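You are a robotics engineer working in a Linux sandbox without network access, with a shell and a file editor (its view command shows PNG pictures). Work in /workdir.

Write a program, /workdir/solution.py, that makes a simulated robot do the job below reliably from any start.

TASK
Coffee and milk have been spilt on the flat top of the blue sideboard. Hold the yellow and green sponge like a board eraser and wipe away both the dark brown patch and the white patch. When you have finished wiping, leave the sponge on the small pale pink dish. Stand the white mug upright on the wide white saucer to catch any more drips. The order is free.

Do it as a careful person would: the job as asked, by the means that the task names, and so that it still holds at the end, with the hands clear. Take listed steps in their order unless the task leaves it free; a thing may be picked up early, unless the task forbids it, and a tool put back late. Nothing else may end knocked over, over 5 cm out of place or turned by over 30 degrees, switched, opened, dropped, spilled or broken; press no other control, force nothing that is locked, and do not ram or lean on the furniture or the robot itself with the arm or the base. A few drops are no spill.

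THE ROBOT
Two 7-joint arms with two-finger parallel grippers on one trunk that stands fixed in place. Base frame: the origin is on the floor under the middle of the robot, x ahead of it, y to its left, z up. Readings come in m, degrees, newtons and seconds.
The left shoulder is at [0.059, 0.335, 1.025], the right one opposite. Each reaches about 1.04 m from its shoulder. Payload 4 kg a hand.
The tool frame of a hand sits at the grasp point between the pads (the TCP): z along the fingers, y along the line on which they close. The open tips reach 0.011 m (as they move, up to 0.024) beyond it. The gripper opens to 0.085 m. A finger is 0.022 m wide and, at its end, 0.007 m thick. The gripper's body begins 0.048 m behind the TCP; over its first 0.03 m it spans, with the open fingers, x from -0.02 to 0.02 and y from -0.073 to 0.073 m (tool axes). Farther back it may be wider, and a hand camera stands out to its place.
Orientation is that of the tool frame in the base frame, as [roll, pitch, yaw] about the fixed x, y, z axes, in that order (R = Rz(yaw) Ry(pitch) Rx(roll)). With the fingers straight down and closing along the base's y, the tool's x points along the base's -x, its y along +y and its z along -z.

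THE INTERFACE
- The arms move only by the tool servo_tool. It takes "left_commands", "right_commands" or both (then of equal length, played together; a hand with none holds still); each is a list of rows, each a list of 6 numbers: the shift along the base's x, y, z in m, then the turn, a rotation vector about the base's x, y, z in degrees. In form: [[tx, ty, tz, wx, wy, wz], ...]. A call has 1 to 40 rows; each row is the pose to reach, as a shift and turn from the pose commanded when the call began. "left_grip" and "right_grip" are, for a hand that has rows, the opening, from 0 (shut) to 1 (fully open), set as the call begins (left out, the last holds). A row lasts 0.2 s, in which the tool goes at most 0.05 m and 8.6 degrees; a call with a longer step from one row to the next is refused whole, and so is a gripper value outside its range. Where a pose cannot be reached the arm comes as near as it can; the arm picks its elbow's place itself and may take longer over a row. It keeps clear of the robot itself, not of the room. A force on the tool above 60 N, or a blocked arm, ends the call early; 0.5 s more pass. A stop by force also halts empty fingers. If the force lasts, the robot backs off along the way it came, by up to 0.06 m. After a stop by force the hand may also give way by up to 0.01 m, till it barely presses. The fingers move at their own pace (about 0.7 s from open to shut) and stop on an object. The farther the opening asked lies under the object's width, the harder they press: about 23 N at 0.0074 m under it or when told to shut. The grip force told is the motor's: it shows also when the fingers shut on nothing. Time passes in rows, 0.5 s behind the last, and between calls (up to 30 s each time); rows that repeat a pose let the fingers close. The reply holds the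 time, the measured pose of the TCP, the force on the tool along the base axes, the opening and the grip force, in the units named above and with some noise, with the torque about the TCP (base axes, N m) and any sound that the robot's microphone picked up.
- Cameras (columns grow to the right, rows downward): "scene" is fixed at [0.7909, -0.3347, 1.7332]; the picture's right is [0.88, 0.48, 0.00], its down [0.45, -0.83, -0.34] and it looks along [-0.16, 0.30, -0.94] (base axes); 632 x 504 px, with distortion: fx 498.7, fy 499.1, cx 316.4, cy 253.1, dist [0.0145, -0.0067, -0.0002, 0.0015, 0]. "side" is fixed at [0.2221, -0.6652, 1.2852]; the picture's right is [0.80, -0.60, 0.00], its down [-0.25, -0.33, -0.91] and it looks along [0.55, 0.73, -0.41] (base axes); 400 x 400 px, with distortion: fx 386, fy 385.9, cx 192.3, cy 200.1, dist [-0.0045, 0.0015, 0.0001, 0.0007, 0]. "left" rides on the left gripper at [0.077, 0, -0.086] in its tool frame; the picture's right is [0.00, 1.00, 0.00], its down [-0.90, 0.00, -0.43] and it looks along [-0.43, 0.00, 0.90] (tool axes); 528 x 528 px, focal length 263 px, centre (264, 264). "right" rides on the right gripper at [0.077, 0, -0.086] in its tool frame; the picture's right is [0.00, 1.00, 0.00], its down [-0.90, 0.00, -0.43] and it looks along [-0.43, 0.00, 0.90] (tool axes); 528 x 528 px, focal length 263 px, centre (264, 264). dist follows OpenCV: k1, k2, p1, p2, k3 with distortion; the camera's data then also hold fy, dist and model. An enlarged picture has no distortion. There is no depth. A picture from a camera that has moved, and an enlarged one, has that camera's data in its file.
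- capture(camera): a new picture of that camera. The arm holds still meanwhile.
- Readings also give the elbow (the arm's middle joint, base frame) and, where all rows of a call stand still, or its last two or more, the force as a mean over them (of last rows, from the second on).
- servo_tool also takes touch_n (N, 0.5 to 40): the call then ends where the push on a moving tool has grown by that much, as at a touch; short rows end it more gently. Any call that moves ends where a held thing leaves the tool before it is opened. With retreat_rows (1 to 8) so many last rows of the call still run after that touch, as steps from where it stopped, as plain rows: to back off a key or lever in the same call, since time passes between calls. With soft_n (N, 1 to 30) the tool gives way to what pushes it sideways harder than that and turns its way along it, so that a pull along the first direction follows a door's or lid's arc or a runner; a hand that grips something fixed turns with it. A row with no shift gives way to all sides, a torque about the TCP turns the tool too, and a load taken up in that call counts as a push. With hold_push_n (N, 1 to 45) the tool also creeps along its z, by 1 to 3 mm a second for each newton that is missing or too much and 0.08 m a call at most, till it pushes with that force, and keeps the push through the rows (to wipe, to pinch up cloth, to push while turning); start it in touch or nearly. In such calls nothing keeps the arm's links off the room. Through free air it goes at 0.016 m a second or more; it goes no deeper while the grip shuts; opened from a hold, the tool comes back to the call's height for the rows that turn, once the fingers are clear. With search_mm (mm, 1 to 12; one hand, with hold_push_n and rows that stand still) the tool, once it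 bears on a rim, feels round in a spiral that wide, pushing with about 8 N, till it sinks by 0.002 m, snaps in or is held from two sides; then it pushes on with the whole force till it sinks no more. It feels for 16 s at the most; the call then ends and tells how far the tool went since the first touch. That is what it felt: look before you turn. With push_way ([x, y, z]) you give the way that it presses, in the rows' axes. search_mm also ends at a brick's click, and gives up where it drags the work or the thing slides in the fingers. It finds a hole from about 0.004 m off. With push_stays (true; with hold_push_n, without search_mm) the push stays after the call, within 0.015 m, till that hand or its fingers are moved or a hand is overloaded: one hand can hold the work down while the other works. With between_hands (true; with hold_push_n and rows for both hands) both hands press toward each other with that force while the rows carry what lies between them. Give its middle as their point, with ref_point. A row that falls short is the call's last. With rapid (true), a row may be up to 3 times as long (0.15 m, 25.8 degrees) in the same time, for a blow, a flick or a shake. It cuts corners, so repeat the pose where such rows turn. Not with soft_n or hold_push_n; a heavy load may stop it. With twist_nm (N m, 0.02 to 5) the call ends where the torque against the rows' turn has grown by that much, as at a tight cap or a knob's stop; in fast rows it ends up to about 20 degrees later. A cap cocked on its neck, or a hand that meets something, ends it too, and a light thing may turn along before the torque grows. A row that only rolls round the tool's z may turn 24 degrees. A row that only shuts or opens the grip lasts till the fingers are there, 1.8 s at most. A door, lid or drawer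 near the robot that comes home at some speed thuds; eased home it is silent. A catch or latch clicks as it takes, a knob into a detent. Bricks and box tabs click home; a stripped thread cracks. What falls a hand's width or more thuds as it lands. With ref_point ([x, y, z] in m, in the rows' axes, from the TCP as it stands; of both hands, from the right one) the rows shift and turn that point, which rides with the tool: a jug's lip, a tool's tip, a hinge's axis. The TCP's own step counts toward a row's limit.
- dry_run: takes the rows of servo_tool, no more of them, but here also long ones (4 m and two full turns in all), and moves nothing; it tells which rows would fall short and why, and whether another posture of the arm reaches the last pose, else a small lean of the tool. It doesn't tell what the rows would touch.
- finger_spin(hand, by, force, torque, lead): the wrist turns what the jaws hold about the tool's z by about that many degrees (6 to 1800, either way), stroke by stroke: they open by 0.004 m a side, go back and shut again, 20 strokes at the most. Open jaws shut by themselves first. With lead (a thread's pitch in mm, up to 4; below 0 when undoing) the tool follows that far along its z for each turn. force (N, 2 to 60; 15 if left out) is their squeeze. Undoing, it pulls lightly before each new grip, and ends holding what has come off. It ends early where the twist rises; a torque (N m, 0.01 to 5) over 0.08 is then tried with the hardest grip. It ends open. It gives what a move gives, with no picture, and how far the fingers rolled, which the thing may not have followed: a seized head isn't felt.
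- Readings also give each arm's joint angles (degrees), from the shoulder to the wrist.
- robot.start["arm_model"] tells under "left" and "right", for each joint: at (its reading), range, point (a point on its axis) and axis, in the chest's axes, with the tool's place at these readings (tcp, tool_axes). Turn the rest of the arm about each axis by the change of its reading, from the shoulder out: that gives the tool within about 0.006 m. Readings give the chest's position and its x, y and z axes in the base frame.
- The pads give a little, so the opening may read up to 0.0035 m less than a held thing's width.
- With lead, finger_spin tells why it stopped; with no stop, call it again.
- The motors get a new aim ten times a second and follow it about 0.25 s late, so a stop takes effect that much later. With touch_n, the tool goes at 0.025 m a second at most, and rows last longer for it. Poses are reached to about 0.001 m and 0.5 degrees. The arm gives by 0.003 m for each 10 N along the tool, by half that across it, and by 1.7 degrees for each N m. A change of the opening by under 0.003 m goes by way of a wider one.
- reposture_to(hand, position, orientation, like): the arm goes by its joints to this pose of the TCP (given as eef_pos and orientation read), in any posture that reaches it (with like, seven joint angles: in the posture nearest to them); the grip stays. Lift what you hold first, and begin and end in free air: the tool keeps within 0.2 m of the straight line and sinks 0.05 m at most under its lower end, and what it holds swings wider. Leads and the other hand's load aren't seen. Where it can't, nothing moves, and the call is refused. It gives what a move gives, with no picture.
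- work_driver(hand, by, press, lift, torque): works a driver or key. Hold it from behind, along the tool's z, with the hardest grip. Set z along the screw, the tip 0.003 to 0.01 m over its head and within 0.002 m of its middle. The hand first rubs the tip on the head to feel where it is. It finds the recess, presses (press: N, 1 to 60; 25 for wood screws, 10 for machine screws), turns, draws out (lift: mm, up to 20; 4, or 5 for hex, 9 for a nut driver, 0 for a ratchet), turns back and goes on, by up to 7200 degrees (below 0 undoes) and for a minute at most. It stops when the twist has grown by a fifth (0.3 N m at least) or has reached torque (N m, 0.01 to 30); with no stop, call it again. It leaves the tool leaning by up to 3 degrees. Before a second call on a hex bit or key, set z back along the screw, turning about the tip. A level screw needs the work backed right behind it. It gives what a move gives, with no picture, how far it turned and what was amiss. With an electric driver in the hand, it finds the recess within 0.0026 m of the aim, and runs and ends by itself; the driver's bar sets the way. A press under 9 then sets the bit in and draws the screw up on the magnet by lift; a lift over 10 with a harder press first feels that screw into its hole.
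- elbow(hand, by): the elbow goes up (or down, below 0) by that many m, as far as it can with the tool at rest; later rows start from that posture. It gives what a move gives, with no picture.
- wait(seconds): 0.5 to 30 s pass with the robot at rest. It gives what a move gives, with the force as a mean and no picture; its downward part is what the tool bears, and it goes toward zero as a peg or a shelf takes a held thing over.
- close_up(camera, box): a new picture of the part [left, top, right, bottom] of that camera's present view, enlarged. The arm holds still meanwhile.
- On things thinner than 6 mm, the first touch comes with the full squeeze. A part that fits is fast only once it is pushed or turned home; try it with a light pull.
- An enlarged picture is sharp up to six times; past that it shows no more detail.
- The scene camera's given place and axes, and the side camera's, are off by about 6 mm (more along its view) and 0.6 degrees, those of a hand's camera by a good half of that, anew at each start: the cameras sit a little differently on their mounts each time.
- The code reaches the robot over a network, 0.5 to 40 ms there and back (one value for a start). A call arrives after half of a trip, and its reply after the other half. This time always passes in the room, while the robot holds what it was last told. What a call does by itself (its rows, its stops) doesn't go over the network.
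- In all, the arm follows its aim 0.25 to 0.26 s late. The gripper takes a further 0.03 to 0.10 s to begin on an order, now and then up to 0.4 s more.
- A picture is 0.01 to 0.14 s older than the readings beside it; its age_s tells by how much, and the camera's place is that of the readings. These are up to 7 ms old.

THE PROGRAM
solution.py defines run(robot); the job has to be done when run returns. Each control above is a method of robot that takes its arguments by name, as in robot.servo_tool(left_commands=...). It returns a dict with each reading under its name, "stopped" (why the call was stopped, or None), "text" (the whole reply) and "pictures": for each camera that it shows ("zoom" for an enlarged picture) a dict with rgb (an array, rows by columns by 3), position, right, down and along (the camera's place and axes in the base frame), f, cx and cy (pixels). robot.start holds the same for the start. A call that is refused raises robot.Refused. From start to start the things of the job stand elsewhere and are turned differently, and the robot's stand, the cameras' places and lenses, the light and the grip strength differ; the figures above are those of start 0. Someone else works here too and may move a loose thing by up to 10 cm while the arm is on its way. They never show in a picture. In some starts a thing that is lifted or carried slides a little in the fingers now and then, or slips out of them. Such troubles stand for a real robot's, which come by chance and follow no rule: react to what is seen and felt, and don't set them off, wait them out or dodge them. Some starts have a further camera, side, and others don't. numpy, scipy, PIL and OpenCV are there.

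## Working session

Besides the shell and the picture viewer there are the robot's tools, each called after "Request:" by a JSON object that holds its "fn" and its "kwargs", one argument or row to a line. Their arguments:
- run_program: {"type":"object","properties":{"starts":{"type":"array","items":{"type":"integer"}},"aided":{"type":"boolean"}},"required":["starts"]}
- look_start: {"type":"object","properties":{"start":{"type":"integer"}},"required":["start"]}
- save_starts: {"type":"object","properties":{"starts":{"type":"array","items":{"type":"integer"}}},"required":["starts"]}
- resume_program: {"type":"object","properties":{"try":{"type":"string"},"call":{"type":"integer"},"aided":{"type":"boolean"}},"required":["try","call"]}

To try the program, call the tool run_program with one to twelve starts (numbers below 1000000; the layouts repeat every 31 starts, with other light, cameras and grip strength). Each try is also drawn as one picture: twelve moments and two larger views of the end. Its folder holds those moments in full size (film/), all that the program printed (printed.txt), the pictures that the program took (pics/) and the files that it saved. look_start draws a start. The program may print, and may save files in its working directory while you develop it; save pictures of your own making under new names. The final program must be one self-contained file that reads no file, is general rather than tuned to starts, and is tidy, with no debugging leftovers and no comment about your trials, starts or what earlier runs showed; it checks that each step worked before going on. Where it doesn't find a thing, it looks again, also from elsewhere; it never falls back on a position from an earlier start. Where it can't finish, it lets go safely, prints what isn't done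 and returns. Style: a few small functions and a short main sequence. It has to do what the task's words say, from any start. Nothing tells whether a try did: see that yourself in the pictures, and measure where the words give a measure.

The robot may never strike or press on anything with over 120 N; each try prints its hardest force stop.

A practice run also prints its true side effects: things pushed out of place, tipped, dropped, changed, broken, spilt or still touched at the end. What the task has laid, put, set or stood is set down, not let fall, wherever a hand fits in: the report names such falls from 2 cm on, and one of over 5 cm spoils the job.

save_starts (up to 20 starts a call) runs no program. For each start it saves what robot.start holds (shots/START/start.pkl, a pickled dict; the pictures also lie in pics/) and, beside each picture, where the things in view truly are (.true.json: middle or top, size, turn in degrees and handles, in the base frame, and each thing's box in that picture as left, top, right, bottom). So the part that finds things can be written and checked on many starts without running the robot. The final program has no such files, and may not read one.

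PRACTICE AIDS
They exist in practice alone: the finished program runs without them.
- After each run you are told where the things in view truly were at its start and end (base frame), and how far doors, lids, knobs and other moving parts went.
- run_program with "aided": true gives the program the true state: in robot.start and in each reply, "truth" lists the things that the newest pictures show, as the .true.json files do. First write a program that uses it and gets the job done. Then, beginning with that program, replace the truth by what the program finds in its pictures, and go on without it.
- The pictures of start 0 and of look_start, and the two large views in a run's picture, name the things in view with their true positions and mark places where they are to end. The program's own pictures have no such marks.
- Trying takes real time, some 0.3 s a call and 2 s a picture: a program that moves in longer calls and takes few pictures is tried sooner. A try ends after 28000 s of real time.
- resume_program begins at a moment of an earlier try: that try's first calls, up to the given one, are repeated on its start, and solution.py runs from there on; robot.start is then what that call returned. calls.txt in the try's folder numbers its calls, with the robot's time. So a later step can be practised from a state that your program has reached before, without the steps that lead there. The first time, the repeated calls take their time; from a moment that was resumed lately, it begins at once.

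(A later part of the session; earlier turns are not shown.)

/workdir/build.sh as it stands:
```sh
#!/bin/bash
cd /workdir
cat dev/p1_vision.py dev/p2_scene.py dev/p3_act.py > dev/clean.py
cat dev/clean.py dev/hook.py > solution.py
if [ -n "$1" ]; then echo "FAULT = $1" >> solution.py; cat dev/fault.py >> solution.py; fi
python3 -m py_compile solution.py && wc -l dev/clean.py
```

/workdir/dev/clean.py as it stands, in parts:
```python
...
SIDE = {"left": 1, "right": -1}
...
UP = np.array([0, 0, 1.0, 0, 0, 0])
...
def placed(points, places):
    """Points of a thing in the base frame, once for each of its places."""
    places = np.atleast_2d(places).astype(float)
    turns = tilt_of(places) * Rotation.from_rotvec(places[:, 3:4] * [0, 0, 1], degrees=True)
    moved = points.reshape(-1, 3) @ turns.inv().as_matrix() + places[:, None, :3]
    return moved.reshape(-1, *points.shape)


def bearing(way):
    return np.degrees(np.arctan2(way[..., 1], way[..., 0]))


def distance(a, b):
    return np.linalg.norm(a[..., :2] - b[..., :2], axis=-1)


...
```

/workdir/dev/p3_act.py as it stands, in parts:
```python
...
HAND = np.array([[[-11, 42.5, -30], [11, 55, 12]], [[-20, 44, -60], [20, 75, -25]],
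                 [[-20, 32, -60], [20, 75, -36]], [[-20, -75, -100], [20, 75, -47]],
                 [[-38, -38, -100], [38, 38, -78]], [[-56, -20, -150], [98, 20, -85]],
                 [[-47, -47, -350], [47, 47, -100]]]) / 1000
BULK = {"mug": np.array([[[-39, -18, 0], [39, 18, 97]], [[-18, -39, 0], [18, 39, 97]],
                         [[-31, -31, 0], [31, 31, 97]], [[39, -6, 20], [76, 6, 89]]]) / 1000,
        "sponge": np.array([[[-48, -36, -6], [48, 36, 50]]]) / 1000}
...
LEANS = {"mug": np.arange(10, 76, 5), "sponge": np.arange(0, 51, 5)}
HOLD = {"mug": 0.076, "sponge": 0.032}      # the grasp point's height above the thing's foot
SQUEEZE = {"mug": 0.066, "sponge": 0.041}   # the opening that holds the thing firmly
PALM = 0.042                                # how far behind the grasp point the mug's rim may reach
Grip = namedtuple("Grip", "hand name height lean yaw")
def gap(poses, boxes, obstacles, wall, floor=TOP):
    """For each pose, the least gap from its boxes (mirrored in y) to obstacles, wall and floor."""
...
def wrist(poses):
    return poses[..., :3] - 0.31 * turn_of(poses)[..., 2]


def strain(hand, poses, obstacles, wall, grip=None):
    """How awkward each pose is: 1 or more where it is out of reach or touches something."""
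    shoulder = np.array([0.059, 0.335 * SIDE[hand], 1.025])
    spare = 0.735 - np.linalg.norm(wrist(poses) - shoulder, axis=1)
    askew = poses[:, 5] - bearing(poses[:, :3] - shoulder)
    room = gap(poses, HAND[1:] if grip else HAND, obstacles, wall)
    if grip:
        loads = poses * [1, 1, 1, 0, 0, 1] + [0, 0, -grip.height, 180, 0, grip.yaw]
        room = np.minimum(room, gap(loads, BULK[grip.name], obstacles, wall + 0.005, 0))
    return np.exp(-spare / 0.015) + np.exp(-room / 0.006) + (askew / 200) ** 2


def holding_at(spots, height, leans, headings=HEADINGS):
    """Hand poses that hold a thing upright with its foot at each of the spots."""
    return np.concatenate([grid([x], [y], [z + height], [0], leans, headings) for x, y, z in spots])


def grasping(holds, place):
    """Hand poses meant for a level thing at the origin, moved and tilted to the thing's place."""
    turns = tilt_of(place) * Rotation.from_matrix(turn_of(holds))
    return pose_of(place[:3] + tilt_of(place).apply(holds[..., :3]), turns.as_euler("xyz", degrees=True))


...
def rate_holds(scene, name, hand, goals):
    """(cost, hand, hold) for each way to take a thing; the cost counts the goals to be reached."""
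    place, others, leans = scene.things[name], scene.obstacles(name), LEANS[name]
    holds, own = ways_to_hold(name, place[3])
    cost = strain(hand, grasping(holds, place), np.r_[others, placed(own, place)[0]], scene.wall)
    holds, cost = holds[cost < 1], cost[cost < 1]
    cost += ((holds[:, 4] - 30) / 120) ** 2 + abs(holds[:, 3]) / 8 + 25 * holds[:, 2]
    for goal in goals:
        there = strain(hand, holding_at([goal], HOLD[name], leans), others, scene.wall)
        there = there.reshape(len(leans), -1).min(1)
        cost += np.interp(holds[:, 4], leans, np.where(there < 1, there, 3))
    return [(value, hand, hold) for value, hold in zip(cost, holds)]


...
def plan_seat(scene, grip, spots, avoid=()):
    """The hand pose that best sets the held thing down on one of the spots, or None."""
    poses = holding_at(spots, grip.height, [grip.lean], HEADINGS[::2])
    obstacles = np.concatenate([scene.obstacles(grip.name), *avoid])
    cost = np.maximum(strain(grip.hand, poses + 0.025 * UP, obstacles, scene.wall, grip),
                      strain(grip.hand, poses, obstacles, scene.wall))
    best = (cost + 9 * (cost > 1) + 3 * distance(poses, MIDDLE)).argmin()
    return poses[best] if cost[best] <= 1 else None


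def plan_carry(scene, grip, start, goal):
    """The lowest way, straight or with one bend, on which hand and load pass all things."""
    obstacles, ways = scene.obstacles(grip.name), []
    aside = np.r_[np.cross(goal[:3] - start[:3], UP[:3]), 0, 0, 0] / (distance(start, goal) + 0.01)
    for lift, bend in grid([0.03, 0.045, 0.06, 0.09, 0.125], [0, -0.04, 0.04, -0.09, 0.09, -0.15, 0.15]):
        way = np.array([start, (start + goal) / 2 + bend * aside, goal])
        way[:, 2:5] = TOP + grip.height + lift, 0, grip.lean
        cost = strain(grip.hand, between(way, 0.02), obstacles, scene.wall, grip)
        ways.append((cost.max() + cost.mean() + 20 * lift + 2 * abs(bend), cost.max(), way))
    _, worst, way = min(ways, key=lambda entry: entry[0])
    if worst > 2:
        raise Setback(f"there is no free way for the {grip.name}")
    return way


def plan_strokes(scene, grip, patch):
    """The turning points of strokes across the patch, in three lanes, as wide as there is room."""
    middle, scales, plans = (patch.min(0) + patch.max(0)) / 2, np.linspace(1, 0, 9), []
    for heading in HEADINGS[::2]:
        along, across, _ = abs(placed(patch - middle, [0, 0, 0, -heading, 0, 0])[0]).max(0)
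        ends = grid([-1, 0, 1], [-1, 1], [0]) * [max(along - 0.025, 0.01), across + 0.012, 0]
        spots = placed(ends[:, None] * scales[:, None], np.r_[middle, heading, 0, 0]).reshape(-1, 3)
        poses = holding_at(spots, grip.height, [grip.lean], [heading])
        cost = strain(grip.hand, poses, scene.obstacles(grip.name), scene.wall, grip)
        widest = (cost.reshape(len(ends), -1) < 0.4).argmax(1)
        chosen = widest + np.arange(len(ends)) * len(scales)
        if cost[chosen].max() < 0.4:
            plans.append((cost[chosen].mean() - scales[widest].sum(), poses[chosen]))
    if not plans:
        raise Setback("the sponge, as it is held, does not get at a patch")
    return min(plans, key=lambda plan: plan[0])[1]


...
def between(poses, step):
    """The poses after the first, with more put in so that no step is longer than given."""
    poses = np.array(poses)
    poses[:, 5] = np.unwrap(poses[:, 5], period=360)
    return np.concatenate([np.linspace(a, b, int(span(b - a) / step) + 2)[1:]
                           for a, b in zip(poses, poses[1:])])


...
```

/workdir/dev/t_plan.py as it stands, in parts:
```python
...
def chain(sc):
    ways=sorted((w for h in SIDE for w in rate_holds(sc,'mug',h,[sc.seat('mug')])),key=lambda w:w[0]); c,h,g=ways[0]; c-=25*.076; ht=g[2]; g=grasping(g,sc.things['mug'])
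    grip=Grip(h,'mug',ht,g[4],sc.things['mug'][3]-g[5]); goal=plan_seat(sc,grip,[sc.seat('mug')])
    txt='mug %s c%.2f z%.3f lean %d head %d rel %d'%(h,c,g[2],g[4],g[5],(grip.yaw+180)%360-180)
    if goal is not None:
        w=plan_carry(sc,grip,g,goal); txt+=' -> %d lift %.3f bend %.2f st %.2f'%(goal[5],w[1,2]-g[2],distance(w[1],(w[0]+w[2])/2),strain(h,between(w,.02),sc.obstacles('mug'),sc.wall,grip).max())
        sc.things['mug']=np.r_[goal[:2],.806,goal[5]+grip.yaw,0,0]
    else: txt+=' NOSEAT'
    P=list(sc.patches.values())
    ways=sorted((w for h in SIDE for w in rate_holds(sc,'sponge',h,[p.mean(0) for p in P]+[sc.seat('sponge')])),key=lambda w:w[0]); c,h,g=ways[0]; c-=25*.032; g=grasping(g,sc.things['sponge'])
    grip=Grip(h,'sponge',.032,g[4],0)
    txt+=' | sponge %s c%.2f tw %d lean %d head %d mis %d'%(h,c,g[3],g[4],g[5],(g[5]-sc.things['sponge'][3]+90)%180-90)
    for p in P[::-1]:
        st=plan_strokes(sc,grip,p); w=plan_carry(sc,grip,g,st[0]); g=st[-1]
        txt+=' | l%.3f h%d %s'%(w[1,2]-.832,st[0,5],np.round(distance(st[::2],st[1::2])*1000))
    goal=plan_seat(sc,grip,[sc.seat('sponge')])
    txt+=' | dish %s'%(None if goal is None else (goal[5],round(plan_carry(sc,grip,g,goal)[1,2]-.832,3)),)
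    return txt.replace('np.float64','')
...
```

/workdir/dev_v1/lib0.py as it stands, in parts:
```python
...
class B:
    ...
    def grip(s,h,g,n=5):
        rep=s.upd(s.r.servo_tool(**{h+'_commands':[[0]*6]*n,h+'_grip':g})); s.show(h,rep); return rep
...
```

```bash
cd /workdir && python3 - <<'EOF'
def sub(path, pairs):
    s = open(path).read()
    for a, b in pairs:
        assert s.count(a) == 1, (path, a, s.count(a))
        s = s.replace(a, b)
    open(path, 'w').write(s)
sub('dev/p3_act.py', [
('''PALM = 0.042 ''', '''LEVER = {"mug": 0.783, "sponge": 0.85}      # the longest lever at which the shoulder lifts the thing
PALM = 0.042 '''),
('''def strain(hand, poses, obstacles, wall, grip=None):
    """How awkward each pose is: 1 or more where it is out of reach or touches something."""
    shoulder = np.array([0.059, 0.335 * SIDE[hand], 1.025])
    spare = 0.735 - np.linalg.norm(wrist(poses) - shoulder, axis=1)
    askew = poses[:, 5] - bearing(poses[:, :3] - shoulder)
    room = gap(poses, HAND[1:] if grip else HAND, obstacles, wall)
    if grip:
        loads = poses * [1, 1, 1, 0, 0, 1] + [0, 0, -grip.height, 180, 0, grip.yaw]
        room = np.minimum(room, gap(loads, BULK[grip.name], obstacles, wall + 0.005, 0))
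    return np.exp(-spare / 0.015) + np.exp(-room / 0.006) + (askew / 200) ** 2
''', '''def stretch(hand, name, poses):
    """How awkward each pose is for the arm: 1 or more where it cannot reach or lift the thing."""
    shoulder = np.array([0.059, 0.335 * SIDE[hand], 1.025])
    spare = 0.735 - np.linalg.norm(wrist(poses) - shoulder, axis=1)
    lever = (2 * distance(wrist(poses), shoulder) + distance(poses, shoulder)) / 3
    askew = poses[:, 5] - bearing(poses[:, :3] - shoulder)
    return np.exp(-spare / 0.015) + np.exp((lever - LEVER[name]) / 0.006) + (askew / 200) ** 2


def strain(scene, hand, name, poses, avoid=(), grip=None):
    """The stretch, and 1 or more on top where the hand or what it grips would touch something."""
    obstacles = np.concatenate([scene.obstacles(name), *avoid])
    room = gap(poses, HAND[1:] if grip else HAND, obstacles, scene.wall)
    if grip:
        loads = poses * [1, 1, 1, 0, 0, 1] + [0, 0, -grip.height, 180, 0, grip.yaw]
        room = np.minimum(room, gap(loads, BULK[name], obstacles, scene.wall + 0.005, 0))
    return stretch(hand, name, poses) + np.exp(-room / 0.006)
'''),
('''    place, others, leans = scene.things[name], scene.obstacles(name), LEANS[name]
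''', '''    place, leans = scene.things[name], LEANS[name]
'''),
('''    cost = strain(hand, grasping(holds, place), np.r_[others, placed(own, place)[0]], scene.wall)
''', '''    cost = strain(scene, hand, name, grasping(holds, place), placed(own, place))
'''),
('''strain(hand, holding_at([goal], HOLD[name], leans), others, scene.wall)''', '''strain(scene, hand, name, holding_at([goal], HOLD[name], leans))'''),
('''    obstacles = np.concatenate([scene.obstacles(grip.name), *avoid])
    cost = np.maximum(strain(grip.hand, poses + 0.025 * UP, obstacles, scene.wall, grip),
                      strain(grip.hand, poses, obstacles, scene.wall))
''', '''    cost = np.maximum(strain(scene, grip.hand, grip.name, poses + 0.025 * UP, avoid, grip),
                      strain(scene, grip.hand, grip.name, poses, avoid))
'''),
('''    obstacles, ways = scene.obstacles(grip.name), []
''', '''    ways = []
'''),
('''strain(grip.hand, between(way, 0.02), obstacles, scene.wall, grip)''', '''strain(scene, grip.hand, grip.name, between(way, 0.02), grip=grip)'''),
('''strain(grip.hand, poses, scene.obstacles(grip.name), scene.wall, grip)''', '''strain(scene, grip.hand, grip.name, poses, grip=grip)'''),
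])
sub('dev/t_plan.py', [("strain(h,between(w,.02),sc.obstacles('mug'),sc.wall,grip)", "strain(sc,h,'mug',between(w,.02),grip=grip)")])
EOF
./build.sh && python3 dev/t_plan.py 2>&1 | cut -c1-130
```

```text
794 dev/clean.py
0 mug right c0.42 z0.884 lean 65 head 59 rel 42 -> 20 lift 0.030 bend 0.00 st 0.20 | sponge right c0.54 tw 0 lean 30 head 96 mis 0
1 mug left c0.26 z0.876 lean 40 head -24 rel 163 -> -30 lift 0.030 bend 0.00 st 0.21 | sponge right c0.35 tw 0 lean 20 head 33 mis
2 mug left c0.29 z0.876 lean 35 head -29 rel -57 -> -20 lift 0.030 bend 0.00 st 0.20 | sponge right c0.39 tw 0 lean 20 head -26 mi
3 mug right c0.06 z0.876 lean 39 head 15 rel -24 -> -10 lift 0.030 bend 0.00 st 0.24 | sponge right c0.36 tw 0 lean 19 head -14 mi
4 mug left c0.28 z0.876 lean 39 head -4 rel 170 -> -30 lift 0.030 bend 0.04 st 0.20 | sponge right c0.44 tw 0 lean 20 head 93 mis 
5 mug left c0.03 z0.876 lean 34 head 9 rel 20 -> -20 lift 0.030 bend 0.00 st 0.19 | sponge right c0.38 tw 0 lean 30 head -3 mis 0 
6 mug right c0.54 z0.884 lean 70 head 59 rel 51 -> 10 lift 0.030 bend 0.00 st 0.19 | sponge right c0.41 tw 0 lean 29 head -40 mis 
7 mug left c0.25 z0.876 lean 39 head -9 rel 166 -> -20 lift 0.030 bend 0.00 st 0.20 | sponge right c0.52 tw 0 lean 39 head -66 mis
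8 mug left c0.48 z0.880 lean 45 head 24 rel -172 -> -30 lift 0.030 bend 0.00 st 0.24 | sponge right c0.38 tw 0 lean 29 head -16 mi
9 mug left c0.81 z0.888 lean 39 head -9 rel 118 -> -10 lift 0.030 bend 0.00 st 0.70 | sponge right c0.52 tw 0 lean 29 head 82 mis 
10 mug left c0.24 z0.876 lean 40 head -45 rel -45 -> -30 lift 0.030 bend 0.00 st 0.24 | sponge right c0.36 tw 0 lean 19 head -9 mi
11 mug left c0.26 z0.876 lean 39 head -15 rel -168 -> -20 lift 0.030 bend 0.00 st 0.21 | sponge right c0.44 tw 0 lean 40 head -20 
12 mug left c0.53 z0.884 lean 50 head -10 rel 175 -> -20 lift 0.030 bend 0.04 st 0.23 | sponge right c0.46 tw 0 lean 45 head -15 m
13 mug left c0.32 z0.884 lean 65 head -29 rel -18 -> -20 lift 0.030 bend 0.00 st 0.19 | sponge right c0.42 tw 0 lean 40 head -36 m
14 mug right c0.28 z0.876 lean 40 head 35 rel 172 -> 20 lift 0.030 bend 0.00 st 0.20 | sponge right c0.52 tw 0 lean 14 head -98 mi
16 mug left c0.02 z0.876 lean 39 head -15 rel 0 -> -20 lift 0.030 bend 0.00 st 0.19 | sponge right c0.34 tw 0 lean 19 head 13 mis 
17 mug left c3.36 z0.880 lean 45 head -24 rel 172 NOSEAT | sponge right c0.77 tw 0 lean 30 head -81 mis 15 | l0.045 h30 [92. 92. 9
18 mug left c0.02 z0.876 lean 40 head -20 rel 8 -> -30 lift 0.045 bend 0.00 st 0.03 | sponge right c0.53 tw 0 lean 30 head -84 mis
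19 mug left c0.59 z0.884 lean 39 head -15 rel 132 -> -20 lift 0.030 bend 0.00 st 0.51 | sponge right c0.53 tw 0 lean 19 head -72 m
```

Request:
{"fn": "run_program", "kwargs": {
  "starts": [172,203,234,265,199,192],
  "aided": true
}}

```text
start 172: the program ran to its end; ended at 231 s after 104 calls; force stops 0; side effects: none; picture: runs/020_start172/film.png
truly, at the start (base frame, m): sponge middle [0.778, -0.454, 0.816]; shell dish middle [0.754, -0.256, 0.814], turned 28.0 degrees; white mug middle [0.911, 0.133, 0.849], turned 147.0 degrees; saucer middle [0.921, -0.117, 0.81], turned -96.0 degrees
truly, at the end (base frame, m): sponge middle [0.751, -0.259, 0.842]; shell dish middle [0.754, -0.256, 0.814], turned 28.0 degrees; white mug middle [0.903, -0.11, 0.855], turned 162.0 degrees; saucer middle [0.921, -0.117, 0.81], turned -96.0 degrees; tissue box middle [0.779, 0.351, 0.836], turned -72.0 degrees
truly, parts that move: top wrapping sideboard drawer slides from 0 (shut) to 308 (open) mm: 0 at the start, 0 to 0 on the way, 0 at the end; right wrapping sideboard door turns from 0 (shut) to 108 (open) degrees: 0 at the start, 0 to 0 on the way, 0 at the end
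Setback: the mug is no longer where it was
Done.

start 203: the program ran to its end; ended at 214 s after 82 calls; force stops 0; side effects: none; picture: runs/020_start203/film.png
truly, at the start (base frame, m): sponge middle [0.778, -0.454, 0.816]; shell dish middle [0.754, -0.256, 0.814], turned 28.0 degrees; white mug middle [0.911, 0.133, 0.849], turned 147.0 degrees; saucer middle [0.921, -0.117, 0.81], turned -96.0 degrees; tissue box middle [0.779, 0.351, 0.836], turned -72.0 degrees
truly, at the end (base frame, m): sponge middle [0.75, -0.26, 0.842]; shell dish middle [0.754, -0.256, 0.814], turned 28.0 degrees; white mug middle [0.908, -0.117, 0.855], turned 166.0 degrees; saucer middle [0.921, -0.117, 0.81], turned -96.0 degrees; tissue box middle [0.779, 0.351, 0.836], turned -72.0 degrees
truly, parts that move: top wrapping sideboard drawer slides from 0 (shut) to 308 (open) mm: 0 at the start, 0 to 0 on the way, 0 at the end; right wrapping sideboard door turns from 0 (shut) to 108 (open) degrees: 0 at the start, 0 to 0 on the way, 0 at the end
Setback: the mug has to be taken anew
Done.

start 234: the program ran to its end; ended at 222 s after 95 calls; force stops 0; side effects: none; picture: runs/020_start234/film.png
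truly, at the start (base frame, m): sponge middle [0.778, -0.454, 0.816]; shell dish middle [0.754, -0.256, 0.814], turned 28.0 degrees; white mug middle [0.911, 0.133, 0.849], turned 147.0 degrees; saucer middle [0.921, -0.117, 0.81], turned -96.0 degrees
truly, at the end (base frame, m): sponge middle [0.748, -0.253, 0.842]; shell dish middle [0.754, -0.256, 0.814], turned 28.0 degrees; white mug middle [0.9, -0.115, 0.855], turned 171.0 degrees; saucer middle [0.921, -0.117, 0.81], turned -96.0 degrees; tissue box middle [0.779, 0.351, 0.836], turned -72.0 degrees
truly, parts that move: top wrapping sideboard drawer slides from 0 (shut) to 308 (open) mm: 0 at the start, 0 to 0 on the way, 0 at the end; right wrapping sideboard door turns from 0 (shut) to 108 (open) degrees: 0 at the start, 0 to 0 on the way, 0 at the end; middle wrapping sideboard drawer slides from 0 (shut) to 308 (open) mm: 0 at the start, 0 to 0 on the way, 0 at the end
Setback: the mug has to be taken anew
Done.

start 265: the program ran to its end; ended at 241 s after 106 calls; force stops 0; side effects: none; picture: runs/020_start265/film.png
truly, at the start (base frame, m): sponge middle [0.778, -0.454, 0.816]; shell dish middle [0.754, -0.256, 0.814], turned 28.0 degrees; white mug middle [0.911, 0.133, 0.849], turned 147.0 degrees; saucer middle [0.921, -0.117, 0.81], turned -96.0 degrees
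truly, at the end (base frame, m): sponge middle [0.755, -0.258, 0.842]; shell dish middle [0.754, -0.256, 0.814], turned 28.0 degrees; white mug middle [0.903, -0.114, 0.855], turned 171.0 degrees; saucer middle [0.921, -0.117, 0.81], turned -96.0 degrees; tissue box middle [0.779, 0.351, 0.836], turned -72.0 degrees
truly, parts that move: top wrapping sideboard drawer slides from 0 (shut) to 308 (open) mm: 0 at the start, 0 to 0 on the way, 0 at the end; right wrapping sideboard door turns from 0 (shut) to 108 (open) degrees: 0 at the start, 0 to 0 on the way, 0 at the end
Setback: the mug has to be taken anew
Setback: the mug is no longer where it was
Done.

start 199: the program ran to its end; ended at 282 s after 137 calls; force stops 0; side effects: none; picture: runs/020_start199/film.png
truly, at the start (base frame, m): sponge middle [0.72, -0.362, 0.816]; shell dish middle [0.89, -0.302, 0.814], turned 28.0 degrees; white mug middle [0.929, 0.139, 0.849], turned -45.0 degrees; saucer middle [0.92, -0.034, 0.81], turned 3.0 degrees
truly, at the end (base frame, m): sponge middle [0.891, -0.307, 0.842]; shell dish middle [0.89, -0.302, 0.814], turned 28.0 degrees; white mug middle [0.933, -0.053, 0.855], turned -57.0 degrees; saucer middle [0.92, -0.034, 0.81], turned 3.0 degrees; tissue box middle [0.779, 0.401, 0.836], turned -72.0 degrees
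truly, parts that move: top wrapping sideboard drawer slides from 0 (shut) to 308 (open) mm: 0 at the start, 0 to 0 on the way, 0 at the end; right wrapping sideboard door turns from 0 (shut) to 108 (open) degrees: 0 at the start, 0 to 0 on the way, 0 at the end; middle wrapping sideboard drawer slides from 0 (shut) to 308 (open) mm: 0 at the start, 0 to 0 on the way, 0 at the end
Setback: the mug is no longer where it was
Setback: the mug is not in the fingers
Setback: the mug does not hang free in the fingers
Setback: the mug is not in the fingers
Done.

start 192: the program ran to its end; ended at 170 s after 64 calls; force stops 0; side effects: none; picture: runs/020_start192/film.png
truly, at the start (base frame, m): sponge middle [0.752, -0.225, 0.816]; shell dish middle [0.823, -0.424, 0.814], turned -59.0 degrees; white mug middle [0.84, 0.16, 0.849], turned 109.0 degrees; saucer middle [0.924, -0.159, 0.81], turned -161.0 degrees; tissue box middle [0.779, 0.401, 0.836], turned -72.0 degrees
truly, at the end (base frame, m): sponge middle [0.819, -0.423, 0.842]; shell dish middle [0.823, -0.424, 0.814], turned -59.0 degrees; white mug middle [0.932, -0.146, 0.855], turned 59.0 degrees; saucer middle [0.924, -0.159, 0.81], turned -161.0 degrees; tissue box middle [0.779, 0.401, 0.836], turned -72.0 degrees
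truly, parts that move: top wrapping sideboard drawer slides from 0 (shut) to 308 (open) mm: 0 at the start, 0 to 0 on the way, 0 at the end
Done.
```

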